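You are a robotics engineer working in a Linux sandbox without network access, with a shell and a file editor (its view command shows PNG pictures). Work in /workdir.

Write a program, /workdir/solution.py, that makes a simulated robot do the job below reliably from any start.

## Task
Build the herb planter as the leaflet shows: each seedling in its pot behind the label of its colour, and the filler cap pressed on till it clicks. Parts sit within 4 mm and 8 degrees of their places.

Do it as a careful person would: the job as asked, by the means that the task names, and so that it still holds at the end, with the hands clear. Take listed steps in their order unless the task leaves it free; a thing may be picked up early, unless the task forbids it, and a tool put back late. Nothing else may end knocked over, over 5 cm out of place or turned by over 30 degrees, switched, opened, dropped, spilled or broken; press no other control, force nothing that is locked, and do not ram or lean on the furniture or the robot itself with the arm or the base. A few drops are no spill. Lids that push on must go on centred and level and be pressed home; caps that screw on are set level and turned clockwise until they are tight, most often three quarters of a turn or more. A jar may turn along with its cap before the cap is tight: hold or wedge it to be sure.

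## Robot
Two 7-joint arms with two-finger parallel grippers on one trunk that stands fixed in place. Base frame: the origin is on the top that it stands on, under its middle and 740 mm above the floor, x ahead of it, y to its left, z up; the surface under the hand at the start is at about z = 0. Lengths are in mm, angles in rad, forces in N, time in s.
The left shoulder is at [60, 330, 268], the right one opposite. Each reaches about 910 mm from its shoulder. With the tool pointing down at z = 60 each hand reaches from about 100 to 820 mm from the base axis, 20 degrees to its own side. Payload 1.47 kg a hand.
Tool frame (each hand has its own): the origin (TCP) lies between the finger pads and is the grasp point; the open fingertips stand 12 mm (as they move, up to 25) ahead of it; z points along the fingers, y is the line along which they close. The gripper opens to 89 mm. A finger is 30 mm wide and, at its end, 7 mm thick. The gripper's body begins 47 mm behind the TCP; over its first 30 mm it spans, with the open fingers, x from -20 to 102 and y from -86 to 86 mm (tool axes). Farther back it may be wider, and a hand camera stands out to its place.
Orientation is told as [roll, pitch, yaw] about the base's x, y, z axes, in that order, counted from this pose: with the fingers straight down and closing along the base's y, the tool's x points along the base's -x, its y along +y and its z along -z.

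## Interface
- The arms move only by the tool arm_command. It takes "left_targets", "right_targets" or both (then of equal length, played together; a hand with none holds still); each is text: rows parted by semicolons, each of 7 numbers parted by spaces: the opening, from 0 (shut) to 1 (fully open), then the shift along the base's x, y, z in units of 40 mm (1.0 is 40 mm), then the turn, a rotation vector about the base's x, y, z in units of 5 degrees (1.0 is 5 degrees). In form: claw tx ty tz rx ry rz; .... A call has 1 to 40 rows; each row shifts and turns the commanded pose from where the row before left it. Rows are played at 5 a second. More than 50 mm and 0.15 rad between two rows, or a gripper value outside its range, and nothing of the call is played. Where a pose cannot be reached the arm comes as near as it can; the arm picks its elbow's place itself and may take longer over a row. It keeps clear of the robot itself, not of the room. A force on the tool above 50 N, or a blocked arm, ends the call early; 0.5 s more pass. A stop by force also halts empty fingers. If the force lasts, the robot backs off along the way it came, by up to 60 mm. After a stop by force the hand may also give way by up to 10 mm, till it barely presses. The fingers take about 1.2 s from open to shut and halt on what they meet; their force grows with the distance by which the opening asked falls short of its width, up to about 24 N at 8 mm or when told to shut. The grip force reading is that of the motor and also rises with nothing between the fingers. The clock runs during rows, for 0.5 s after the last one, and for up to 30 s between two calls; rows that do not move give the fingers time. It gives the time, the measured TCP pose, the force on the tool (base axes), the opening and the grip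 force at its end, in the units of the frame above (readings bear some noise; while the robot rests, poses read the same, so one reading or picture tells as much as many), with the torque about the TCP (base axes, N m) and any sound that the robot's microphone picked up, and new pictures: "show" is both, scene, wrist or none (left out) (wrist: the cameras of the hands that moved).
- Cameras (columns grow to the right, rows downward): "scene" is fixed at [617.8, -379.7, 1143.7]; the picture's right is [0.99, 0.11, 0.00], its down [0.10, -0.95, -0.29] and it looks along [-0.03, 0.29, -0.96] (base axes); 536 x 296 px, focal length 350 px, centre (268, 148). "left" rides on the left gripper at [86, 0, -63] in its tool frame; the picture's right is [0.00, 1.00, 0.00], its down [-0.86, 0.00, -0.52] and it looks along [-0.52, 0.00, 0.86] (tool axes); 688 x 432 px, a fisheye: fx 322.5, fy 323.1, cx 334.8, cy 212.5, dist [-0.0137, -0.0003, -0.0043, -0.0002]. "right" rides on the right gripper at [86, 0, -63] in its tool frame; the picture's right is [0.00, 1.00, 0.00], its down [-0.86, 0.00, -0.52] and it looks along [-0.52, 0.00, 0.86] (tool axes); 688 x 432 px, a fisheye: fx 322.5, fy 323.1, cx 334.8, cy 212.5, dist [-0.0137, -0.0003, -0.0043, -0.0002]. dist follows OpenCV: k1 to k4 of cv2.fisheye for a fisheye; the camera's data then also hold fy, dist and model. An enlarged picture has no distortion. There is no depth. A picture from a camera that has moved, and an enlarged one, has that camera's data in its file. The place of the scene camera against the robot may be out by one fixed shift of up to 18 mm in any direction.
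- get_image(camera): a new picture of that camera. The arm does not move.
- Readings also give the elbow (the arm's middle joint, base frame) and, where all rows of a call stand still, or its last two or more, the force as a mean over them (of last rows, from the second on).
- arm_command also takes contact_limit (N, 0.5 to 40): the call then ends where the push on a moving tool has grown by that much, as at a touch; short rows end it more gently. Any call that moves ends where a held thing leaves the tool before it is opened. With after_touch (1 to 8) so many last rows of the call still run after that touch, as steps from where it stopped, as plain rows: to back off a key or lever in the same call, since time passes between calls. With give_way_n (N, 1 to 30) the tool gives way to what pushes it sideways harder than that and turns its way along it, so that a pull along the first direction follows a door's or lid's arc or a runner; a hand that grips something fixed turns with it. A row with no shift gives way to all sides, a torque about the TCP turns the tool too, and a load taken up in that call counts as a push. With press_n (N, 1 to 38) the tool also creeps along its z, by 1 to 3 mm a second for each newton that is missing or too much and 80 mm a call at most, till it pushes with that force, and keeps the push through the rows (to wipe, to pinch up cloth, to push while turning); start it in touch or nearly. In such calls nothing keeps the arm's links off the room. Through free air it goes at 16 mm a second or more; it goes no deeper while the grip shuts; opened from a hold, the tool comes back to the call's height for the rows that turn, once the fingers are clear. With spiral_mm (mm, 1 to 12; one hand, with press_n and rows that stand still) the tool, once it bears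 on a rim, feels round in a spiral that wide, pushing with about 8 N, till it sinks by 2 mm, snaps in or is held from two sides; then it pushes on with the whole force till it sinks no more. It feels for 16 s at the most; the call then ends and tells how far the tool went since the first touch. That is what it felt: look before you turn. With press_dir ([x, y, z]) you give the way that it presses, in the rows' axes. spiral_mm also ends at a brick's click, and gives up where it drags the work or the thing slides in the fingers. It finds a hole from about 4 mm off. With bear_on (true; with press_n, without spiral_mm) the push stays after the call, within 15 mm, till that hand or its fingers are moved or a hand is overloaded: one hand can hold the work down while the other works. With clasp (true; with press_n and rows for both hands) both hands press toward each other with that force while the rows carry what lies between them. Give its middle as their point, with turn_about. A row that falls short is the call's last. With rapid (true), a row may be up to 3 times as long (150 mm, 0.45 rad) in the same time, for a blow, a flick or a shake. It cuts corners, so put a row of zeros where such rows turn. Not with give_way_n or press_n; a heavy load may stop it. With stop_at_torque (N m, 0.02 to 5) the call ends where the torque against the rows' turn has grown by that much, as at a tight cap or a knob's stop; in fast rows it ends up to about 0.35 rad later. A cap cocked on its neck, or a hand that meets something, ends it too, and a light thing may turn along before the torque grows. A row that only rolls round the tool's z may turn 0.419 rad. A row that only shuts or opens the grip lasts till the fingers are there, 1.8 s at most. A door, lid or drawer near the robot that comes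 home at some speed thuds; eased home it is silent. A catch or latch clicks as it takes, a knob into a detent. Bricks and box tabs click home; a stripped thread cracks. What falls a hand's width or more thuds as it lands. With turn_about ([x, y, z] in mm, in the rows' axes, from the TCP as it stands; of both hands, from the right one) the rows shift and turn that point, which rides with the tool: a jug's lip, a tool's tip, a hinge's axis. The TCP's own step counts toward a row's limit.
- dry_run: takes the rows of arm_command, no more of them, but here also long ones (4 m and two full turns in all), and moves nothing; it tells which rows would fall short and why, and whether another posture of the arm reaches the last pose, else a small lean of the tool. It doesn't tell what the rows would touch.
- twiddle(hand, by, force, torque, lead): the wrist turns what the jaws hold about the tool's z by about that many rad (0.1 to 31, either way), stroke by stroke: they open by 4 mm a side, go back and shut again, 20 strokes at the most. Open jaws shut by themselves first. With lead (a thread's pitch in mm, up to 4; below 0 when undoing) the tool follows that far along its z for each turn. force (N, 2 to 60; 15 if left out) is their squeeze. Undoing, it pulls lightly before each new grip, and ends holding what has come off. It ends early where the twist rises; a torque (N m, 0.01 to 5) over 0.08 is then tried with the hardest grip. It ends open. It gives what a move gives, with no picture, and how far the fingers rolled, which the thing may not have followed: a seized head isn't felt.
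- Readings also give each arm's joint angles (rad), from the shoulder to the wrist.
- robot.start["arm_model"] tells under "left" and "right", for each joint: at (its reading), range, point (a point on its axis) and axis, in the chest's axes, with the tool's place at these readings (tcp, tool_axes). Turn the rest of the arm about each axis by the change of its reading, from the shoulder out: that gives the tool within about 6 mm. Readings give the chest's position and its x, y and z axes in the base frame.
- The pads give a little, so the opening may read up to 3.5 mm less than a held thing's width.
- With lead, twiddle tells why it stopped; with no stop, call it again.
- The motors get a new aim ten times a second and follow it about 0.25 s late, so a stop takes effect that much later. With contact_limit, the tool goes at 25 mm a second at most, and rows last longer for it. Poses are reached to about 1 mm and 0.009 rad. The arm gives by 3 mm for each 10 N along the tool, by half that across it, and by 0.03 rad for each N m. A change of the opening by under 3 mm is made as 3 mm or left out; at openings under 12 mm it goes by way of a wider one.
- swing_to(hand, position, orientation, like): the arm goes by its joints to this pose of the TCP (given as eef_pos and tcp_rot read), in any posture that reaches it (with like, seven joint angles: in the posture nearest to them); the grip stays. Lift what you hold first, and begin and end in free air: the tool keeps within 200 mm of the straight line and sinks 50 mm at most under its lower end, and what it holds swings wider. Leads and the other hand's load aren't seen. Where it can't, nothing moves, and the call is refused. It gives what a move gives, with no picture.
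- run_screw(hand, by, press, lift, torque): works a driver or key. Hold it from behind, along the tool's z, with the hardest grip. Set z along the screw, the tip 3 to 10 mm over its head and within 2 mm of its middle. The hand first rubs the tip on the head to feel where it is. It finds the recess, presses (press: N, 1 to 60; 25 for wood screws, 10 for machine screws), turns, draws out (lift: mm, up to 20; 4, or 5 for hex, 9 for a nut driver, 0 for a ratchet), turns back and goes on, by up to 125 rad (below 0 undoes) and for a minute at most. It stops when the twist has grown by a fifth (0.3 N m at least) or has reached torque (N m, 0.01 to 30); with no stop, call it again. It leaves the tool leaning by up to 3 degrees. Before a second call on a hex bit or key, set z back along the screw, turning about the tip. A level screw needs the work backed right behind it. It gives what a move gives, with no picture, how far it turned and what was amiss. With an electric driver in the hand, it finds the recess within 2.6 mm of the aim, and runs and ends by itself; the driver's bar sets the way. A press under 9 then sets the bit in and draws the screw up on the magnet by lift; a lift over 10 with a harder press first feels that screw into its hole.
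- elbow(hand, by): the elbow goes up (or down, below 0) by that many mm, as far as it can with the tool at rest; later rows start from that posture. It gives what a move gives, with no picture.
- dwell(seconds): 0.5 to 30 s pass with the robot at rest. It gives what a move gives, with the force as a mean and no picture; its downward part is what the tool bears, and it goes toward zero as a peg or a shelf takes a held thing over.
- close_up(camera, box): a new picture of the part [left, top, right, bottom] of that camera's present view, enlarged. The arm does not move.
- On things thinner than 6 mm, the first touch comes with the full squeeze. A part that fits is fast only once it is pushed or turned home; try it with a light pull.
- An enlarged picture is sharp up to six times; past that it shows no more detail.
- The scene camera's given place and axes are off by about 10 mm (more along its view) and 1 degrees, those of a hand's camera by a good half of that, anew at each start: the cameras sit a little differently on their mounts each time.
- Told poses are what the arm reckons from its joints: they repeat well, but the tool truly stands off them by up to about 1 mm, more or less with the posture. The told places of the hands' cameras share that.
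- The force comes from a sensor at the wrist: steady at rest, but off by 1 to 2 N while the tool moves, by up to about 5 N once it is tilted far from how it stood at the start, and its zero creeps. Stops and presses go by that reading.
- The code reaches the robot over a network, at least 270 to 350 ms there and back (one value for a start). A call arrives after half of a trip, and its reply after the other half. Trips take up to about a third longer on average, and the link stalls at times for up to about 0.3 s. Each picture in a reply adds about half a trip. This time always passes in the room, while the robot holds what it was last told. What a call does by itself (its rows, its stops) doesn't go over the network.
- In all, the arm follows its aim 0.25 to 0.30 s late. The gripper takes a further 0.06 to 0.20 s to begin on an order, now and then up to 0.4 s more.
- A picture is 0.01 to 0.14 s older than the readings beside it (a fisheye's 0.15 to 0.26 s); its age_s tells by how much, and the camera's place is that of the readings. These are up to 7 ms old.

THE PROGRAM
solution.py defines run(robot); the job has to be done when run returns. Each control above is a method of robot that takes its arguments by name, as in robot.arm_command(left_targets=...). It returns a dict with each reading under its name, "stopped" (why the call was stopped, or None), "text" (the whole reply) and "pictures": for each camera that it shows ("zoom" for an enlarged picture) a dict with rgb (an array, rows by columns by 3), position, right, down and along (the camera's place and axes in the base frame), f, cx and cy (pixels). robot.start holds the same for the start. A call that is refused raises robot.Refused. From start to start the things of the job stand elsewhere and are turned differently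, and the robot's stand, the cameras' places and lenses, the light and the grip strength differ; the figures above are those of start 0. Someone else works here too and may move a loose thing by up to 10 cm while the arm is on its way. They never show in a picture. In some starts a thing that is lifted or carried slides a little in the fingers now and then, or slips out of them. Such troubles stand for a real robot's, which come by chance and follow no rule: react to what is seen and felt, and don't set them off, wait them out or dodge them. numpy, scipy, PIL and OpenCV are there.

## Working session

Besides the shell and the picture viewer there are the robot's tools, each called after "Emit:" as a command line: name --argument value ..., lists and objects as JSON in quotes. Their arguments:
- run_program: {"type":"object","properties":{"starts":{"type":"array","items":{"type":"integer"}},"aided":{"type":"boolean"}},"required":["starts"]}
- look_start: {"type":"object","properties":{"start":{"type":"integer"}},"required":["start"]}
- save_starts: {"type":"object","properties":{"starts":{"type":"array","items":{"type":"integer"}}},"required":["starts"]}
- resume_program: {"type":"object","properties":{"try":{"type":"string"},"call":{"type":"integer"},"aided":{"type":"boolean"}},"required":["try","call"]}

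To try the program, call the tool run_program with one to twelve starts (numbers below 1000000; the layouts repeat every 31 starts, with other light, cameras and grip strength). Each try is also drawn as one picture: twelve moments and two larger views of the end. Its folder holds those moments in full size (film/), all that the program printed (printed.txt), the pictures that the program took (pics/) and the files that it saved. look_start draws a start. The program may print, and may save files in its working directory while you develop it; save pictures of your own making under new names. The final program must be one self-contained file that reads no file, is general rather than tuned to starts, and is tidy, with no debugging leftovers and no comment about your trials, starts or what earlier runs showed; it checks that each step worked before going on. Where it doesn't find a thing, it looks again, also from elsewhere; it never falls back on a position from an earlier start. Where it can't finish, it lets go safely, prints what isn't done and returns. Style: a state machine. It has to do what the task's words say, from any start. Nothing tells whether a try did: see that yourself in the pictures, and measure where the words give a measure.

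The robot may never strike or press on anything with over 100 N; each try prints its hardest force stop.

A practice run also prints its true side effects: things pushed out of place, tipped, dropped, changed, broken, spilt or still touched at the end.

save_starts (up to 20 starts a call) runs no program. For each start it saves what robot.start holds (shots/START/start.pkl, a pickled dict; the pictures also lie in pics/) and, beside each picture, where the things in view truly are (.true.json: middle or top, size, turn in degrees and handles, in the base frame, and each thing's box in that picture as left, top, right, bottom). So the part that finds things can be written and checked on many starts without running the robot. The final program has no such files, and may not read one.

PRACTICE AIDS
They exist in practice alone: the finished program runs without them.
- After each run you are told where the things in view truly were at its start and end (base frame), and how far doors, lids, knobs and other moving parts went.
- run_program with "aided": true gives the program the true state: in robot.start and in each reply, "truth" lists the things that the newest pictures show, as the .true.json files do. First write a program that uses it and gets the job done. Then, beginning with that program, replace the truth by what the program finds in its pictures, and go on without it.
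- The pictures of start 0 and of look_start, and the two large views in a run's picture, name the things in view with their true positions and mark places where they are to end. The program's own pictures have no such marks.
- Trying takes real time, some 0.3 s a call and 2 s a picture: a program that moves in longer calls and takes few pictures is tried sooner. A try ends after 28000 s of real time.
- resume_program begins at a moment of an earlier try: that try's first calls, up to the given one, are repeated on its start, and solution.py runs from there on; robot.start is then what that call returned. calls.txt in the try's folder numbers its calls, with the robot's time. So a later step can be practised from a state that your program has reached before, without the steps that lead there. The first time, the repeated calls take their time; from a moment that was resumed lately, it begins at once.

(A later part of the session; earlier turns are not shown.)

```bash
cd /workdir/dev; cat src/50_room.py src/60_plan.py
```

```text
# ---------------------------------------------------------------------------------------------------- the room

MAP_CORNER, MAP_SIZE = np.array([-100, -560]), (1050, 1000)  # the area within the arms' reach, in cells of 1 mm
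OFF_TABLE, BOARD_TOP, TALL = -50.0, 10.0, 330.0
BOARD = (734, 288, BOARD_TOP)
BOARD_FROM_MAT, EDGE_FROM_MAT = 255, 122  # from the mat's middle to that of the board, and to the table's edge


class Heights:
    """How high things stand over each place of the table."""

    def __init__(self, grid):
        self.grid = grid

    @staticmethod
    def cells(points):
        index = np.clip(points[..., :2] - MAP_CORNER, 0, np.array(MAP_SIZE) - 1).astype(int)
        return index[..., 0], index[..., 1]

    def grown(self, margin):
        disc = cv2.getStructuringElement(cv2.MORPH_ELLIPSE, (2 * margin + 1,) * 2)
        return Heights(cv2.dilate(self.grid, disc))

    def gaps(self, points):
        """How far each point is above what stands under it."""
        return points[..., 2] - self.grid[self.cells(points)]


@dataclass(eq=False)
class Part:
    kind: Kind
    pose: np.ndarray
    score: float = 1.0
    placed: bool = False

    @property
    def middle(self):
        return carried(self.pose, self.kind.shape.middle)[0]

    @property
    def lowest(self):
        return carried(self.pose, self.kind.shape.bulk(3000))[:, 2].min()

    def overlaps(self, other):
        return norm(self.middle - other.middle) < 0.7 * self.kind.shape.size[:2].max()

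    def may_rest_on(self, heights, most_sunk=0.2, play=(-7, 30)):
        """Whether the part neither hangs in the air nor is sunk into other things."""
        gaps = heights.gaps(carried(self.pose, self.kind.shape.bulk(300)))
        return gaps.min() < play[1] and (gaps < play[0]).mean() < most_sunk

    def covers(self, view, pixel):
        """Whether the part shows its colour at this pixel."""
        hull = view.hull(carried(self.pose, self.kind.shape.skin[self.kind.mark]))
        return cv2.pointPolygonTest(hull, pixel.tolist(), True) > -3


def beside_fingers(view, points):
    return view.read(view.clear, view.project(points)) > 0


def in_the_open(view, points):
    return view.read(view.beyond_load, view.project(points)) > 0


class Room:
    """What the pictures have shown of the table and the parts on it."""

    def __init__(self, arm, idle_arm):
        self.parts, self.idle_arm = [], idle_arm.shoulder[:2]
        self.columns = arm.shoulder[:2], self.idle_arm
        self.lost = []      # parts that were not where the map had them
        self.phantoms = []  # those of them that may never have been there
        self.fixed = np.zeros(MAP_SIZE, np.float32)
        for place, radius in zip(((0, 0), *self.columns), (45, 55, 55)):
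            self.mark(place, radius, TALL)

    def mark(self, place, radius, height):
        """Notes something round that stays where it is."""
        cv2.circle(self.fixed, tuple(int(c) for c in (place - MAP_CORNER)[::-1]), radius, height, -1)

    def of_kind(self, kind):
        return [part for part in self.parts if part.kind is kind]

    def loose(self, kind):
        return [part for part in self.of_kind(kind) if not part.placed]

    def heights(self, without=None):
        grid = self.fixed.copy()
        for part in self.parts:
            if part is not without:
                points = carried(part.pose, part.kind.shape.surface[:, :3])
                np.maximum.at(grid, Heights.cells(points), points[:, 2].astype(np.float32))
        return Heights(grid)

    def sight(self, without=None):
        """A test of which points a view can show, with the other parts standing in the way."""
        heights, steps = self.heights(without), np.arange(2.0, 130, 2.5)[:, None]

        def visible(view, points):
            if len(points) > 4000:
                return np.concatenate([visible(view, half) for half in np.array_split(points, 2)])
            rays = (view.eye - points) / norm(view.eye - points, axis=1, keepdims=True)
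            marched = points[:, None] + rays[:, None] * steps
            hidden = (heights.gaps(marched) < -1) & (heights.grid[Heights.cells(marched)] > 0)
            return in_the_open(view, points) & ~hidden.any(axis=1)

        return visible

    @staticmethod
    def ground_picture(views, measure, cell, height=0):
        """The mean over the views of some measure of their pixels, laid on a level plane."""
        x, y = np.indices(np.array(MAP_SIZE) // cell) * cell + MAP_CORNER[:, None, None]
        ground, total, weights = np.dstack([x, y, 0 * x + height]), 0, 1e-6
        for view in views:
            pixels = view.project(ground)
            weight = view.read(view.clear, pixels) * np.maximum(view.eye[2] / norm(ground - view.eye, axis=2) - 0.4, 0)
            total, weights = total + weight * view.read(measure(view), pixels), weights + weight
        return total / weights

    def find_deck(self, shape, views, height, tilts, cell=3):
        """The best match for the deck, tried both ways round where its bright plate fits the table's picture best."""
        bright = self.ground_picture(views, lambda view: view.rgb.min(axis=2), cell, height + DECK_TOP)
        plate = np.pad(shape.cells[2:-2:cell, 2:-2:cell, 4] > 0, 4).astype(np.float32)
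        side, guesses, visible = int(norm(bright.shape)), [], self.sight()
        grain = np.random.default_rng(0).normal(0, 8, (side, side))  # keeps blank areas from matching
        for yaw in range(0, 360, 5):
            corner = shift(*MAP_CORNER + np.array(MAP_SIZE) / 2) @ spin(z=yaw) @ shift(*[-side * cell / 2] * 2)
            offset = (corner[:2, 3] - MAP_CORNER) / cell
            turned = affine_transform(bright, corner[:2, :2], offset, (side, side), order=1)
            likeness = cv2.matchTemplate((turned + grain).astype(np.float32), plate, cv2.TM_CCOEFF_NORMED)
            index = np.unravel_index(likeness.argmax(), likeness.shape)
            guesses.append((likeness.max(), corner @ shift(*(index + np.array(plate.shape) / 2) * cell, height)))
        pose = max(guesses, key=lambda guess: guess[0])[1]
        seen_in = best_views(shape, pose, views, visible, count=2)
        return max((fit(shape, pose @ spin(z=turn) @ spin(x=tilt), (6, 6, 8, 4, 3, 3), [view], visible)
                    for turn, tilt, view in product((0, 180), tilts, seen_in)), key=lambda match: match.edges)

    def find_mat(self, views, cell=3):
        """The pose of the green work mat, or None."""
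        mask = (self.ground_picture(views, lambda view: view.colours['mat'], cell) > 0.5).astype(np.uint8)
        cells = np.argwhere(cv2.morphologyEx(mask, cv2.MORPH_OPEN, np.ones((9, 9), np.uint8)))
        if len(cells) * cell ** 2 < 150 ** 2:
            return None
        middle, sides, yaw = cv2.minAreaRect((cells * cell + MAP_CORNER).astype(np.float32))
        return shift(*middle) @ spin(z=(yaw + 90 * (sides[0] < sides[1]) + 90) % 180 - 90)

    def find_stand(self, views, mat, cell=5):
        """Marks large pale things but the arms, such as the leaflet's stand, as tall; wood is warmer in colour."""
        def paleness(view):
            balanced = cv2.GaussianBlur(view.rgb, (0, 0), 1.5) * view.arm.white_balance
            return 1 - (balanced[..., 0] - balanced[..., 2]) / np.maximum(balanced.max(axis=2), 1)

        mask = (self.ground_picture(views, paleness, cell) > 0.885).astype(np.uint8)
        for column in self.columns:
            cv2.circle(mask, tuple(int(c) for c in (column - MAP_CORNER)[::-1] / cell), 350 // cell, 0, -1)
        mask = cv2.morphologyEx(mask, cv2.MORPH_OPEN, np.ones((3, 3), np.uint8))
        known = [mat[:2, 3]] + [part.middle[:2] for part in self.parts]
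        for contour in cv2.findContours(mask, cv2.RETR_EXTERNAL, cv2.CHAIN_APPROX_SIMPLE)[0]:
            hull = cv2.convexHull(contour) * cell
            outside = [cv2.pointPolygonTest(hull, (place - MAP_CORNER)[::-1].tolist(), False) < 0 for place in known]
            if cv2.contourArea(hull) > 200 ** 2 and all(outside):
                cv2.fillConvexPoly(self.fixed, hull, TALL)

    def find_board(self, views, mat, deck):
        """Marks the board, which lies beside the mat and under the deck, and the table's edge beyond the mat."""
        shape = Shape(*BOARD).block('plain', *BOARD[:2], 0, BOARD_TOP, edges=('top',))
        side = np.sign((inv(mat) @ deck)[1, 3])
        match = fit(shape, mat @ shift(y=side * BOARD_FROM_MAT), (15, 10, 0.1, 0.02, 0.02, 1.5), views, in_the_open)
        note('board', pr(match.pose), round(match.edges, 2))
        cells = np.moveaxis(np.indices((*MAP_SIZE, 1)), 0, -1)[:, :, 0] + (*MAP_CORNER, 0)
        on_board = (abs(carried(inv(match.pose), cells)) < shape.size / 2).all(axis=2)
        self.fixed[on_board] = np.maximum(self.fixed[on_board], BOARD_TOP)
        self.fixed[(-side * carried(inv(mat), cells)[..., 1] > EDGE_FROM_MAT) & (self.fixed == 0)] = OFF_TABLE

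    def over_deck(self, spot):
        """The deck, if this spot is on it or close beside it."""
        for part in self.parts:
            if part.kind.name == 'deck' and (abs(carried(inv(part.pose), [spot])[0, :2]) < (190, 110)).all():
                return part
        return None

    def strange(self, view, colour):
        """A mask of the pixels that show this colour where no part of the map should."""
        rows, columns = np.array(view.rgb.shape[:2]) // 3 + 1
        nearest = np.full((rows, columns), 9999)  # twice the distance of what is seen there, odd if of another colour
        for part in self.parts if any(colour in part.kind.shape.skin for part in self.parts) else ():
            surface = part.kind.shape.surface[:int(200 * part.kind.shape.size[0])]
            surface = surface[surface[:, 3] >= OPAQUE]
            points = carried(part.pose, surface[:, :3])
            column, row = np.clip(view.project(points) / 3, 0, (columns - 1, rows - 1)).astype(int).T
            depth = norm(points - view.eye, axis=1).astype(int)
            alike = [MATERIALS.index(name) for name in (colour, 'plain') if colour in part.kind.shape.skin]
            np.minimum.at(nearest, (row, column), 2 * depth + ~np.isin(surface[:, 3], alike))
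        known = np.kron(nearest % 2 == 0, np.ones((3, 3), np.uint8))[:view.rgb.shape[0], :view.rgb.shape[1]]
        return (view.colours[colour] > 0.5) * view.beyond_load * (1 - cv2.dilate(known, np.ones((5, 5), np.uint8)))

    def resting(self, kind, view, pixel, area):
        """Guesses for a part that shows as this patch of its colour, and rests flat on table, board or deck."""
        deck, mark = self.over_deck(view.point_at(pixel, 40)), kind.shape.skin[kind.mark]
        supports = [BOARD_TOP / 2] + ([deck.pose[2, 3] + DECK_TOP] if deck else [])
        for support, rest in product(supports, kind.rests):
            anchor = carried(rest.pose, mark - (0, 0, rest.bias)).mean(axis=0)
            pose = shift(*view.point_at(pixel, support + anchor[2]) - anchor) @ rest.pose
            if 0.2 < area / (cv2.contourArea(view.hull(carried(pose, mark))) + 1) < 2.0:
                yield replace(rest, pose=pose)

    def leaning(self, kind, views, around, cell=3):
        """For the places in free space where the views agree best on the kind's colour: guesses at all slants."""
        grid = np.moveaxis(np.mgrid[-150:150:cell, -150:150:cell, 1:140:cell], 0, -1) + around * (1, 1, 0)
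        heights, visible, mark = self.heights(), self.sight(), kind.shape.skin[kind.mark]
        shown = np.array([view.read(view.colours[kind.mark], view.project(grid)) for view in views])
        strange = np.any([view.read(self.strange(view, kind.mark), view.project(grid)) for view in views], axis=0)
        likely = strange & ((shown > 0.5).sum(axis=0) > 1) & (heights.grown(2).gaps(grid) > 1)
        votes, size = np.zeros(likely.shape), np.ptp(mark, axis=0).max()
        votes[likely] = sum(visible(view, grid[likely]) * (s[likely] - 0.6) for view, s in zip(views, shown))
        votes = gaussian_filter(np.maximum(votes, 0), size / cell / 4, mode='constant')
        for _ in range(4):
            if votes.max() > 0.03:
                place = grid.reshape(-1, 3)[votes.argmax()]
                note('patch', kind.name, place, round(votes.max(), 2))
                votes[norm(grid - place, axis=-1) < size] = 0
                guesses = [replace(rest, pose=shift(*place - carried(rest.pose, mark).mean(axis=0)) @ rest.pose)
                           for rest in kind.slants]
                yield [guess for guess in guesses if Part(kind, guess.pose).may_rest_on(heights)]

    @staticmethod
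    def identify(kind, guesses, sifting, views, visible):
        """The part that fits best, beginning at these guesses. They are first sifted in a few of the views."""
        sifted, best = [], Match(np.eye(4))
        for guess in guesses:
            edges, colours = agreement(outlines_of(kind.shape, guess.pose, sifting, in_the_open), guess.pose, 1)
            sifted.append((edges + colours / 2 - 3 * guess.doubt, guess))
        for rank, (promise, guess) in enumerate(sorted(sifted, key=lambda entry: -entry[0])[:2 + 2 * len(sifting)]):
            if promise < 0.08 or (rank >= len(sifting) and best.score < 0.2):
                break
            seen_in = best_views(kind.shape, guess.pose, views, visible, sifting[0])
            match = fit(kind.shape, guess.pose, guess.spread, seen_in, visible, trusted=False)
            best = max(best, replace(match, doubt=guess.doubt), key=lambda m: m.score)
        return Part(kind, best.pose, best.score) if best.telling else None

    def sightings(self, kind, views, wanted, around=None):
        """The parts of this kind that these views show and the map lacks; round a given spot, also leaning ones."""
        visible, heights, found = self.sight(), self.heights(), []

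        def sure(score):
            return [part for part in found if part.score > score]

        def consider(guesses, sifting):
            part = self.identify(kind, guesses, sifting, views, visible)
            if part and self.has_room_for(part, heights) and not any(map(part.overlaps, sure(part.score))):
                found[:] = [other for other in found if not other.overlaps(part)] + [part]

        for view in views:
            for pixel, area in blobs(self.strange(view, kind.mark)):
                spot = view.point_at(pixel, 30)[:2] - MAP_CORNER
                within = (spot > 90).all() and (spot < np.array(MAP_SIZE) - 50).all()
                if within and len(sure(SURE)) < wanted and not any(part.covers(view, pixel) for part in sure(SURE)):
                    consider(self.resting(kind, view, pixel, area), [view])
        for guesses in () if around is None else self.leaning(kind, views, around):
            if len(sure(SURE + 0.05)) < wanted:
                consider(guesses, views[:3])
        note('search', kind.name, wanted, len(views), [(p.middle.round(), round(tilt_of(p.pose)), round(p.score, 2)) for p in found])
        return sorted(found, key=lambda part: -part.score)[:wanted]

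    def missing(self, kind):
        return kind.count - len(self.of_kind(kind))

    def search(self, kind, views, around=None):
        """Adds to the map the parts of this kind that it lacks and that these views show."""
        if self.missing(kind) and kind.name == 'deck':
            ways = [(18, (0,))] + [(height, range(-24, 25, 12)) for height in (25, 45) if around is not None]
            match = max((self.find_deck(kind.shape, views, *way) for way in ways), key=lambda m: m.edges)
            note('deck', pr(match.pose), round(match.edges, 2))
            self.parts += [Part(kind, match.pose)] * int(match.edges > 0.5)
        elif self.missing(kind):
            self.parts += self.sightings(kind, views, self.missing(kind), around)

    def strike_off(self, part):
        """Takes a part off the map, to be looked for anew. If it was never seen plainly, it may have been nothing."""
        self.parts.remove(part)
        self.lost.append(part)
        if part.score < SURE:
            self.phantoms.append(part)

    def has_room_for(self, part, heights):
        """Whether a part may truly be where it seems to be. Where two looks came to nothing, it has to be plain."""
        mapped, vain = (sum(other.kind is part.kind and other.overlaps(part) for other in others)
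                        for others in (self.parts, self.phantoms))
        taken = mapped or (vain > 1 and part.score < SURE)
        plausible = part.may_rest_on(heights, 0.5 if part.score > SURE else 0.2)
        return plausible and not taken and self.fixed[Heights.cells(part.middle)] < TALL

    def measure(self, part, views, spread, guess=None):
        return fit(part.kind.shape, part.pose if guess is None else guess, spread, views, self.sight(without=part))

    def locate(self, part, views):
        """Measures a loose part. A small one that seems to rest on table or board is taken to rest just so."""
        free, flats, kind = self.measure(part, views, (2.5, 2.5, 2, 2.5, 2.5, 2)), [], part.kind
        ground, sight = Heights(np.minimum(self.fixed, BOARD_TOP)), part.middle - views[-1].eye
        near = [pose for pose in (part.pose, free.pose)
                if kind.shape.size[0] < 100 and norm(turn_between(pose, kind.settled(pose))) < 8]
        for pose, height in product(near[:1], (0, BOARD_TOP)):
            flat = shift(z=height) @ kind.settled(pose)
            step = carried(flat - pose, kind.shape.middle)[0, 2]
            flat = shift(*sight[:2] * step / sight[2]) @ flat
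            if abs(step) < 14 and Part(kind, flat).may_rest_on(ground, 0.04, (-3, 3)):
                flats.append(self.measure(part, views, (2.5, 2.5, 0.4, 0.1, 0.1, 2), flat))
                flats[-1].doubt += 0.008 * max(0, abs(step) - 2)
        sunk = -np.percentile(ground.gaps(carried(free.pose, kind.shape.bulk(300))), 3)
        free.pose = shift(*sight * np.clip(sunk, 0, 5) / sight[2]) @ free.pose
        flat = max(flats, key=lambda match: match.score, default=free)
        note('free', pr(free.pose), round(free.score, 2), 'flat', [(round(m.pose[2, 3]), round(m.score, 2)) for m in flats])
        return flat if flat.score > free.score - (0.14 if flat.edges > 0.5 else 0.08) else free

    def move(self, part, pose):
        """Updates a part's pose; the parts of the planter move together."""
        change = pose @ inv(part.pose)
        for other in self.parts:
            if other is part or (part.placed and other.placed):
                other.pose = change @ other.pose

    def refresh(self, view, but=None):
        """Looks anew for the loose parts that this view should show, but doesn't."""
        for part in [part for part in self.parts if not part.placed and part is not but]:
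            outline = Outline(view, part.kind.shape, part.pose, in_the_open)
            if outline.share < 0.7 or outline.scale < 0.8 or self.shows(outline, part):
                continue
            outline = Outline(view, part.kind.shape, part.pose, self.sight(without=part))
            if outline.share > 0.7 and part.kind.mark in outline.skin and not self.shows(outline, part):
                note('gone', part.kind.name, part.middle.round(), outline.edge_score(part.pose, 1), outline.colour_score(part.pose))
                self.strike_off(part)
                self.search(part.kind, [view])

    @staticmethod
    def shows(outline, part):
        return outline.edge_score(part.pose, 1) + outline.colour_score(part.pose) > 0.5


def best_views(shape, pose, views, visible, first=None, count=3):
    """The few views that show most of a shape at this pose."""
    def worth(view):
        points = carried(pose, shape.bulk(60) + (0, 0, 1))
        return np.inf if view is first else visible(view, points).mean() ** 2 * view.scale_at(points[0])

    return sorted(views, key=worth, reverse=True)[:count]


# ---------------------------------------------------------------------------------------------------- planning

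CLEARANCE = 14.0        # between what moves and what it passes
FREE_LEVEL = 105.0      # an empty hand crosses the table above all loose parts
CARRY_LEVEL = 36.0      # a load passes above the board and its holders
SAFE_LEVEL = 230.0
LOOK_HEIGHT = 85.0
MOST_LEAN = 62.0
BERTHS = {(0, 0, -130): 165, (86, 0, -63): 120}  # how far these points of the hand keep from the idle arm's column


@dataclass
class Plan:
    """How a part is to be moved: the tool's pose in the part's frame, and the part's pose at the end."""
    grip: Grip
    hold: np.ndarray
    goal: np.ndarray
    cost: float


class Planner:
    """Chooses grips and ways among all things but the part that is handled."""

    def __init__(self, arm, room, part=None):
        self.arm, self.part, self.idle_arm = arm, part, room.idle_arm
        self.heights = room.heights(without=part)
        self.tight, self.loose = self.heights.grown(2), self.heights.grown(8)
        low = Heights(np.where(self.heights.grid < TALL, self.heights.grid, 0)).grown(int(CLEARANCE))
        self.wide = Heights(np.maximum(low.grid, self.tight.grid))

    def rise(self, tool, hand):
        """How far the hand must be raised from this pose to stand clear."""
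        return max(0.0, 1 - self.tight.gaps(carried(tool, hand)).min())

    def stance(self, tool, hand, allowance=0):
        """What speaks against this pose of the hand; infinite where it can't be taken."""
        lean = tilt_of(tool @ HAND_DOWN)
        cost = self.arm.strain(tool) + lean / 40 + max(0, lean - 47) / 4 if lean < MOST_LEAN else np.inf
        rise = self.rise(tool, hand) if cost < np.inf else np.inf
        if rise > allowance:
            return np.inf
        crowding = (self.loose.gaps(carried(tool, hand)) + rise < 0).sum()
        sight = np.linspace(carried(tool, [(12, 0, 45)])[0], (tool @ CAMERA_MOUNT)[:3, 3], 30)[8:] + (0, 0, 20)
        blind = self.heights.gaps(sight).min() < 0
        nearness = max(0, *list(BERTHS.values()) - norm(carried(tool, list(BERTHS))[:, :2] - self.idle_arm, axis=1))
        return cost + rise / 5 + min(crowding / 30, 2) + 2 * blind + nearness / 4 + 12 * abs(tool[2, 1])

    def plans(self, goals, drop):
        """All ways to bring the part to one of these poses, the best first; it may be let go that far above it."""
        part, found = self.part, []
        turns = [spin(z=turn) for turn in part.kind.turns]
        for grip in part.kind.grips:
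            hand = hand_points(grip.width, grip.wide)
            ends = [(self.stance(goal @ turn @ grip.pose, hand, drop), goal @ turn) for goal in goals for turn in turns]
            ends = [(cost, end) for cost, end in ends if cost < np.inf]
            for turn in turns if ends else ():
                take = part.pose @ turn @ grip.pose
                cost = grip.cost + self.stance(take, hand, grip.slack)
                if cost < np.inf:
                    cost, end = min(((cost + more + norm(turn_between(take, end @ grip.pose)) / 200, end)
                                     for more, end in ends), key=lambda option: option[0])
                    found.append(Plan(grip, turn @ grip.pose, end @ inv(turn), cost))
        return sorted(found, key=lambda plan: plan.cost)

    def free(self, spots):
        crowded = self.heights.grown(30)
        return [spot for spot in spots if crowded.gaps(carried(spot, self.part.kind.shape.bulk(300))).min() > -3]

    def detour(self, spots, seat, failed):
        """A plan to stand the part up on one of the spots, else to lay it down where it can be taken better."""
        kind, free = self.part.kind, self.free(spots)
        upright = free if kind.stands else []
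        plan = self.first_feasible(self.plans(upright, 2), failed)
        if plan is None:
            poses = [spot @ pose for spot in free[:2] + free[2:][-1:] for pose in kind.lying]
            plan = self.first_feasible(self.plans(self.handiest(poses, [seat] + upright[:1]), 2), failed)
        return plan

    def parking(self, spots, hold, plan):
        """The hand's pose that sets the part down as it is held: upright or lying on a spot, else where it was."""
        kind, free, hand = self.part.kind, self.free(spots), hand_points(plan.grip.width, plan.grip.wide)
        for poses, drop in (([np.eye(4)] * kind.stands, 3), (kind.lying, 12)):
            tools = [spot @ pose @ spin(z=turn) @ hold for spot, pose, turn in product(free, poses, kind.turns)]
            costs = [self.stance(tool, hand, drop) + norm(turn_between(self.arm.pose, tool)) / 200 for tool in tools]
            if min(costs, default=np.inf) < 8:
                return tools[np.argmin(costs)]
        return self.part.pose @ plan.hold

    def handiest(self, poses, goals):
        """Of these poses of the part, the few from which it can best be brought to one of the goals."""
        part, costs = self.part, []
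        for pose in poses:
            self.part = Part(part.kind, pose)
            costs.append(min([plan.cost for plan in self.plans(goals, 2)], default=np.inf))
        self.part = part
        return [poses[i] for i in np.argsort(costs)[:8] if costs[i] < np.inf]

    def first_feasible(self, plans, failed):
        """The first of these plans that the arm finds within its reach; the likes of failed grips are skipped."""
        refused = list(failed)
        for plan in plans:
            take, leave = self.part.pose @ plan.hold, plan.goal @ plan.hold
            unlike = [norm(turn_between(take, other)) + distance(take, other) > 25 for other in refused]
            if len(refused) < 30 and all(unlike):
                load = carried(inv(plan.hold), self.part.kind.shape.bulk(1500))
                way = self.route(self.arm.pose, shift(z=LOOK_HEIGHT) @ take, plan.grip.wide) + [take]
                if self.arm.can_follow(way + self.route(take, leave, plan.grip.width, load)):
                    return plan
                note('refused', 'cost %.1f' % plan.cost, pr(take @ HAND_DOWN), pr(leave @ HAND_DOWN))
                refused.append(take)
        return None

    def shove(self, wall, length):
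        """Two poses of the shut hand, between which it pushes the trough that far by this wall; or None."""
        hand, options, outward = hand_points(0), [], wall[:3, 0]
        for along, lean, yaw in product(range(-100, 101, 20), (0, 20, 40), range(0, 360, 90)):
            touch = wall @ shift(16, along, 36) @ spin(y=lean) @ tool_pose((0, 0, fingertip(0)), yaw)
            start, end = shift(*8 * outward) @ touch, shift(*-length * outward) @ touch
            if abs(carried(inv(self.part.pose), touch[:3, 3])[0, :2] / self.part.kind.shape.size[:2]).min() < 0.42:
                options.append((self.stance(start, hand) + self.stance(touch, hand) + abs(along) / 15, (start, end)))
        return self.first_stroke(options)

    def nudge(self, length):
        """Two poses of the shut hand, between which its fingertips push the part into the open; or None."""
        points, hand, options = carried(self.part.pose, self.part.kind.shape.bulk(1500)), hand_points(0), []
        low, high = max(points[:, 2].min(), 0), points[:, 2].max()
        level = (self.heights.grid >= 0) & (self.heights.grid < low + 4)
        space = distance_transform_edt(level) - distance_transform_edt(~level)
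        for bearing, height in product(range(0, 360, 15), (low + 1.5, low + BOARD_TOP + 1.5)):
            way, reached = spin(z=bearing)[:3, 0], points[points[:, 2] > height + 1]
            gain = np.mean([space[Heights.cells(points + share * length * way)].min() for share in (0.25, 0.5, 1, 1)])
            if gain <= 0 or len(reached) <= 50:
                continue
            for yaw, lean in product(range(0, 360, 30), (0, 25, -25, 45, -45)):
                tool = tool_pose((*reached.mean(axis=0)[:2], height), yaw, lean)
                tool = tool @ shift(-16 * np.sign(lean), 0, -fingertip(0))
                fingers = carried(tool, hand)
                back = (fingers[fingers[:, 2] < high + 5] @ way).max() - (reached @ way).min() + 5
                poses = [shift(*way * (ahead - back)) @ tool for ahead in np.linspace(0, length + 5, 3)]
                cost = sum(self.stance(pose, hand, 1) for pose in poses) + back / 5 - 0.6 * gain
                options.append((cost + 4 * (1 - len(reached) / len(points)), poses[::2]))
        return self.first_stroke(options)

    def first_stroke(self, options):
        """Of these costs and strokes of the shut hand, the cheapest stroke that the arm can make; or None."""
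        for cost, (start, end) in sorted(options, key=lambda option: option[0])[:12]:
            if cost < np.inf and self.arm.can_follow(self.route(self.arm.pose, start, 0) + [end]):
                return start, end
        return None

    def route(self, start, goal, opening, load=None):
        """Poses from start to goal: straight up, across as low as is safe, and straight down."""
        track = self.arm.track(start, goal)
        moving = hand_points(opening) if load is None else np.vstack([hand_points(opening), load])
        level = FREE_LEVEL if load is None else CARRY_LEVEL
        needed = []
        for pose in track:
            points = carried(pose, moving)
            needed.append(pose[2, 3] + max(0, CLEARANCE - self.wide.gaps(points).min(), level - points[:, 2].min()))
        apart = abs(np.subtract.outer(*[np.arange(len(track))] * 2))
        levels = (np.array(needed) - 18 * np.maximum(apart - 1, 0)).max(axis=1)
        way = [shift(z=z - pose[2, 3]) @ pose for z, pose in zip(levels, track)]
        return [way[0], *way, way[-1], goal]
```

```bash
cd /workdir/dev; sed -n 1,330p src/70_job.py
```

```text
# ---------------------------------------------------------------------------------------------------- the job

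SURVEY = [((430, -270, 0), 350, 180, -20), ((640, -40, 0), 340, 110, -8), ((660, -20, 0), 330, 215, -22),
          ((430, -60, 0), 430, 270, -31), ((170, 100, 0), 340, 215, -5), ((170, -130, 0), 340, 180, -5)]
SIDES = ((180, 0), (100, -5), (260, -5), (140, -28), (220, -28), (60, 15), (300, 15), (20, 0))  # yaws and leans
PADS = shift(z=12)  # the middle of the grip, in the tool frame
SLIDES = [(0, (2, 0.3, 4, 0.2, 0.2, 0.2)), (0, (2, 0.3, 3, 0.3, 4, 0.3)),  # swivels, with spreads in the tool's axes
          *((swivel, (4, 1, 5, 1, 10, 1)) for swivel in (0, 30, -30, 60, -60, 90, -90))]
STANDING = (2, 2, 0.7, 0.25, 0.25, 0.7)  # the spread of the planter's pose
DITHER = ((0, 0), (0, -1.3), (-1.3, 0), (0, 1.3), (1.3, 0), (-1.8, -1.8), (-1.8, 1.8), (1.8, 1.8), (1.8, -1.8),
          (0, 2.7), (0, -2.7), (-3, 0), (3, 0))  # along and across the planter
PRESS_FORCES = (10, 18, 26, 33, 38, 38)
SEAT_CHECKS = {  # the spread of the measure, and how far a part may be off and askew
    'trough': ((3, 3, 1, 0.3, 0.3, 1), 12, 3),
    'deck': ((2, 2, 1.5, 1, 1, 1), 2.8, 1.3),
    None: ((2.5, 2.5, 1, 1.5, 1.5, 2), 3.0, 6.5),
}
SHOVE, NUDGE = 42, 55  # how far the planter and a loose part are pushed to make room
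MAT_PLAY = (70, 50)    # how far the planter may stand off the mat's middle
MOST_TRIES = 16        # of taking a part
MOST_ROUNDS = 4        # of bringing it to its place in one grip


class Stuck(Exception):
    """The job can't go on."""


class Job:
    """The state machine. Each state is a method that gives the next one."""

    def __init__(self, robot):
        self.robot = robot
        self.arm, self.idle_arm = Arm(robot, 'right'), Arm(robot, 'left')
        self.room = Room(self.arm, self.idle_arm)
        self.kinds, self.seated_deck = catalogue(), seated_deck_shape()
        self.steps = leaflet(self.kinds)
        self.views = []
        self.mat = None             # where the planter is built
        self.spots = []             # flat places from which a part has been taken
        self.elusive = []           # kinds of which a whole search has left a part unfound
        self.step = self.part = self.plan = None
        self.seating = False        # whether the plan leads to the part's seat, or only to a better place for it
        self.in_hand = None         # the held part's pose in the tool frame
        self.shown = None           # that pose as the camera sees it
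        self.seen = False           # whether the latest picture has borne that out
        self.sighted = False        # whether the planter has just been measured from farther off
        self.proud = 0.0            # how far above its seat the cap was let go
        self.attempts = 0
        self.clicked = False

    def run(self):
        state = self.prepare
        while state:
            note('>', state.__name__)
            try:
                state = state()
            except (Stuck, self.robot.Refused) as reason:
                print(f'Cannot go on: {reason}')
                state = None if state in (self.let_go, self.leave) else self.let_go
        self.report()

    # ------------------------------------------------------------------------------------------------ moving

    @property
    def load(self):
        return None if self.in_hand is None else carried(self.in_hand, self.part.kind.shape.bulk(1500))

    def planner(self):
        return Planner(self.arm, self.room, None if self.in_hand is None else self.part)

    def travel(self, goal):
        """Moves the hand over the things on the table and lets it down with care; tells whether it got there."""
        *way, over, _ = self.planner().route(self.arm.pose, goal, self.arm.asked, self.load)
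        stopped = self.arm.follow([*way, over, over])
        if not stopped and distance(over, goal) > 1:
            stopped = self.arm.play(self.arm.rows([self.arm.pose, goal, goal], 5), contact_limit=10)
        note('travel', goal[:3, 3], 'top', max(p[2, 3] for p in way), 'off', distance(self.arm.pose, goal), stopped) if stopped or distance(self.arm.pose, goal) > 2.5 else 0
        return not stopped and distance(self.arm.pose, goal) < 6

    def descend(self, depth, limit, step):
        """Goes straight down by rows of that step till something is touched; gives how far it still had to go."""
        end = shift(z=-depth) @ self.arm.pose
        self.arm.follow([end], step, contact_limit=limit)
        note('descend', round(depth, 1), 'left', round(self.arm.pose[2, 3] - end[2, 3], 1), 'F', self.arm.force, (self.arm.reading['stopped'] or '')[:70], self.arm.reading.get('heard'))
        return self.arm.pose[2, 3] - end[2, 3]

    def rise(self, height):
        self.arm.follow([shift(z=height) @ self.arm.pose] * 2, 15)

    def go_home(self):
        """Brings the arm into its usual posture, high over the table."""
        self.rise(max(0, SAFE_LEVEL - self.arm.pose[2, 3]))
        self.arm.swing_to(tool_pose(self.arm.shoulder * (1, 1, 0) + (340, 100, 320), 195))
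        self.arm.set_opening(FULL_OPENING)

    # ------------------------------------------------------------------------------------------------ looking

    def look(self):
        view = View(self.arm, self.arm.picture(), self.load)
        self.views, self.arm.pose = self.views[-11:] + [view], view.tool
        return view

    def look_from(self, target, reach, yaw, lean):
        """A picture of the target from that side, or None if the hand can't get there."""
        pose, planner = aimed_at(target, reach, yaw, lean), self.planner()
        moving = hand_points(FULL_OPENING) if self.load is None else np.vstack([hand_points(self.arm.asked), self.load])
        if self.arm.strain(pose) > 3 or planner.wide.gaps(carried(pose, moving)).min() < CLEARANCE:
            return None
        if not self.arm.can_follow(planner.route(self.arm.pose, pose, self.arm.asked, self.load)):
            return None
        self.travel(pose)
        return self.look()

    def look_around(self, target, reach):
        """Pictures of the target from several sides, each taken only when it is asked for."""
        return filter(None, (self.look_from(target, reach, *side) for side in SIDES))

    def lacking(self):
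        """Whether a part has to be looked for."""
        wanted = [kind for kind in self.kinds.values() if kind not in self.elusive]
        return not self.room.loose(self.step.kind) or any(map(self.room.missing, wanted))

    def planter(self):
        """The part that carries the others: the deck once that is in, before that the trough, at first nothing."""
        return self.steps[1].part or self.steps[0].part

    def follow_planter(self, view):
        """Measures the planter anew, as standing level on the mat; tells whether the view shows it there."""
        part, visible = self.planter(), self.room.sight(without=self.planter())
        shape, height = (self.seated_deck, LEDGE) if part.kind.name == 'deck' else (part.kind.shape, 0)
        pose = levelled(part.pose, height)
        match = fit(shape, pose, STANDING, [view], visible)
        if match.edges < 0.55:
            moved = fit(shape, pose, (12, 12, 0.3, 0.1, 0.1, 7), [view], in_the_open).pose
            match = max(match, fit(shape, moved, STANDING, [view], visible), key=lambda m: m.edges)
        note('planter', pr(match.pose), 'E%.2f C%.2f' % (match.edges, match.colours))
        if match.edges > 0.4:
            self.room.move(part, match.pose)
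        return match.edges > 0.4

    def track_planter(self, view):
        """Follows the planter, and looks for its trough if it has been moved; tells whether it is found."""
        if self.follow_planter(view):
            return True
        trough, parts = self.steps[0].part, self.room.parts
        self.room.parts = [part for part in parts if not part.placed]
        found, self.room.parts = self.room.sightings(trough.kind, [view], 1), parts
        for other in found:
            before = trough.pose
            self.room.move(trough, levelled(trough.kind.nearest_turn(other.pose, before), 0))
            if self.follow_planter(view):
                return True
            self.room.move(trough, before)
        return False

    def measure_in_hand(self, view):
        """Follows the part if it has slid in the fingers; tells whether it is there at all."""
        grip, shape, expected = self.plan.grip, self.part.kind.shape, view.tool @ self.shown
        felt = abs(self.arm.width - grip.width + 1) < 4 and self.arm.squeeze > (0.45 if grip.shut else 10)
        note('feel', self.arm.width, self.arm.squeeze, 'SLIPPED' * self.arm.slipped)
        if self.arm.slipped or not (felt or grip.shut):
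            return False
        still = best = Match(expected, *agreement(outlines_of(shape, expected, [view], beside_fingers), expected))
        note('still', 'E%.2f C%.2f' % (best.edges, best.colours))
        for swivel, spread in SLIDES:
            if still.edges < 0.44 and best.edges < 0.6:
                guess = view.tool @ PADS @ spin(y=swivel) @ inv(PADS) @ self.shown
                match = fit(shape, guess, spread, [view], beside_fingers, view.tool[:3, :3])
                near = distance(match.pose @ inv(self.shown) @ PADS, view.tool @ PADS) < 11
                best = match if near and match.good and match.edges > max(0.42, best.edges + 0.15) else best
        slide = inv(view.tool) @ best.pose @ inv(self.shown)
        note('in hand', 'best E%.2f C%.2f' % (best.edges, best.colours), pr(inv(self.shown) @ slide @ self.shown), truth_in_hand(self, view), 'SLID' * (best.pose is not expected))
        self.in_hand, self.shown, self.seen = slide @ self.in_hand, slide @ self.shown, best.score > 0.22
        return felt or best.good or best.edges > 0.42

    def held_well(self):
        """Whether the camera shows how the part hangs in the fingers, and the hand can bring it to its goal so."""
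        hold, width = inv(self.in_hand), self.plan.grip.width
        if norm(turn_between(self.plan.hold, hold)) < 12:
            return self.seen
        return self.seen and self.planner().stance(self.goal() @ hold, hand_points(width, width + 10), 9) < np.inf

    # ------------------------------------------------------------------------------------------------ places

    def seat(self, step):
        """Where the part of this step belongs. Seedling and cloche go where their pot truly stands."""
        seat = self.room.of_kind(step.carrier)[0].pose @ step.seat
        for pot in self.room.of_kind(self.kinds['pot']):
            offset = pot.middle[:2] - seat[:2, 3]
            if pot.placed and step.kind is not pot.kind and norm(offset) < 3:
                seat = shift(*np.clip(offset, -0.8, 0.8)) @ seat
        return seat

    def site(self):
        """The place nearest the mat's middle where the trough has room."""
        heights = self.room.heights(without=self.part).grown(15)
        foot = self.kinds['trough'].shape.bulk(4000)
        for place in sorted(product(range(-70, 71, 10), range(-40, 41, 10)), key=norm):
            if heights.gaps(carried(self.mat @ shift(*place), foot)).min() >= 0:
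                return self.mat @ shift(*place)
        raise Stuck('there is no room for the trough on the mat')

    @property
    def fitting(self):
        """Whether the part is on its way into the planter."""
        return self.seating and self.step.carrier is not None

    def goal(self):
        """The plan's goal, kept up with the latest measure of the planter."""
        return self.part.kind.nearest_turn(self.seat(self.step), self.plan.goal) if self.fitting else self.plan.goal

    # ------------------------------------------------------------------------------------------------ getting ready

    def prepare(self):
        """Parks the left arm with its shoulder turned aside, which leaves most room beside its column."""
        self.idle_arm.swing_to(tool_pose(self.idle_arm.shoulder * (1, 1, 0) + (370, 80, 400), 192), swivel=85)
        self.go_home()
        return self.survey

    def survey(self):
        """Pictures of the whole table; they give the deck, the mat and the leaflet's stand."""
        for sight in SURVEY:
            self.look_from(*sight)
        more = self.look_around(SURVEY[3][0], 420)
        while not self.find_landmarks():
            if next(more, None) is None:
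                raise Stuck('the deck or the mat is not to be seen')
        self.room.find_stand(self.views, self.mat)
        return self.calibrate

    def find_landmarks(self):
        self.room.search(self.kinds['deck'], self.views)
        for deck in self.room.of_kind(self.kinds['deck']):
            self.balance_white(deck)
            self.mat = self.room.find_mat(self.views)
        return self.mat is not None

    def balance_white(self, deck):
        """Takes the camera's colour cast from the white deck."""
        points = carried(deck.pose, deck.kind.shape.skin['white'])
        pixels = [view.read(view.rgb, view.project(points[in_the_open(view, points)])) for view in self.views]
        self.arm.white_balance = white_balance(np.vstack(pixels))
        for view in self.views:
            view.forget()

    def calibrate(self):
        """Views the deck from all round, to learn how the camera sits on its mount."""
        deck, shape = self.room.of_kind(self.kinds['deck'])[0], self.kinds['deck'].shape
        close = list(islice(chain(self.look_around(deck.middle, 225), self.look_around(deck.middle, 330)), 5))
        visible = self.room.sight(without=deck)
        matches = {view: fit(shape, deck.pose, (7, 7, 7, 1, 1, 2), [view], visible) for view in self.views}
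        seen = {view: match.pose for view, match in matches.items()
                if match.edges > 0.45 and Outline(view, shape, match.pose, visible).share > 0.45}
        note('calibration views', np.array([m.edges for m in matches.values()]), len(seen))
        enough = sum(view in seen for view in close) >= 4
        match = calibrate(self.arm, shape, seen, visible) if enough else Match(deck.pose)
        if match.edges < 0.45:
            self.attempts += 1
            if self.attempts > 2:
                raise Stuck('the camera cannot be calibrated on the deck')
            self.room.parts, self.views, self.mat, self.arm.mount_error = [], [], None, np.eye(4)
            return self.survey
        deck.pose = match.pose
        self.balance_white(deck)
        note('calibrated', pr(match.pose), round(match.edges, 2), 'mount', pr(self.arm.mount_error), self.arm.white_balance, 'mat', pr(self.mat))
        return self.map_parts

    def map_parts(self):
        """Finds all parts, the board that they lie on, and the holders that the labels and the gauge stand in."""
        for kind in self.kinds.values():
            self.room.search(kind, self.views)
        self.room.find_board(self.views, self.mat, self.room.of_kind(self.kinds['deck'])[0].pose)
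        for part in self.room.parts:
            if part.kind.name.endswith(('label', 'gauge')) and tilt_of(part.pose) < 12:
                self.room.mark(part.pose[:2, 3], 9, BOARD_TOP + 16)
        return self.choose

    # ------------------------------------------------------------------------------------------------ taking a part

    def choose(self):
        """Picks the leaflet's next step, a part for it and a way to move it. A part astray on the deck goes first."""
        step = self.step = next((step for step in self.steps if step.part is None), None)
        if step is None:
            return self.inspect if self.clicked else self.press
        if self.lacking():
            return self.search
        step.tries += 1
        if step.tries > MOST_TRIES:
            raise Stuck(f'the {step.kind.name} will not go into its place')
        options = []
        for self.part in self.room.loose(step.kind):
            planner = Planner(self.arm, self.room, self.part)
            seat = self.seat(step) if step.carrier else self.site()
            plans = planner.plans([seat], np.clip(step.depth - 4, 0, 9))
            rank = not self.room.over_deck(self.part.middle), plans[0].cost if plans else np.inf
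            options.append((rank, planner, seat, plans))
        options.sort(key=lambda option: option[0])
        for _, planner, seat, plans in options:
            direct = planner.first_feasible(plans, step.failed)
            self.part, self.seating = planner.part, direct is not None
            self.plan = direct or planner.detour(self.spots, seat, step.failed)
            if self.plan:
                note('plan' if direct else 'detour', self.part.kind.name, self.part.middle.round(), 'cost %.1f' % self.plan.cost, 'w', self.plan.grip.width, 'take', pr(self.part.pose @ self.plan.hold @ HAND_DOWN), 'leave', pr(self.plan.goal @ self.plan.hold @ HAND_DOWN), len(plans))
                return self.approach
        self.part = options[0][1].part
        return self.look_closer

    def search(self):
        """Looks from many sides for the parts that the map lacks, beginning where parts were last seen."""
        room, self.arm.asked = self.room, FULL_OPENING
        targets = [part.middle * (1, 1, 0) for part in reversed(room.lost) if room.missing(part.kind)][:3]
        for reach, count in ((300, 3), (380, 4)):
            for target in targets + [np.array(sight[0]) for sight in SURVEY]:
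                views = list(islice(self.look_around(target, reach), count))
                for view in views:
                    room.refresh(view)
                for kind in self.kinds.values() if views else ():
                    room.search(kind, views, target)
                if not self.lacking():
                    return self.choose
            room.phantoms.clear()
        if not room.loose(self.step.kind):
            raise Stuck(f'no {self.step.kind.name} is to be seen')
        self.elusive = list(filter(room.missing, self.kinds.values()))
        return self.choose

    def look_closer(self):
        """The part can't be taken as it lies. Before room is made for it, it is made sure of from near by."""
```

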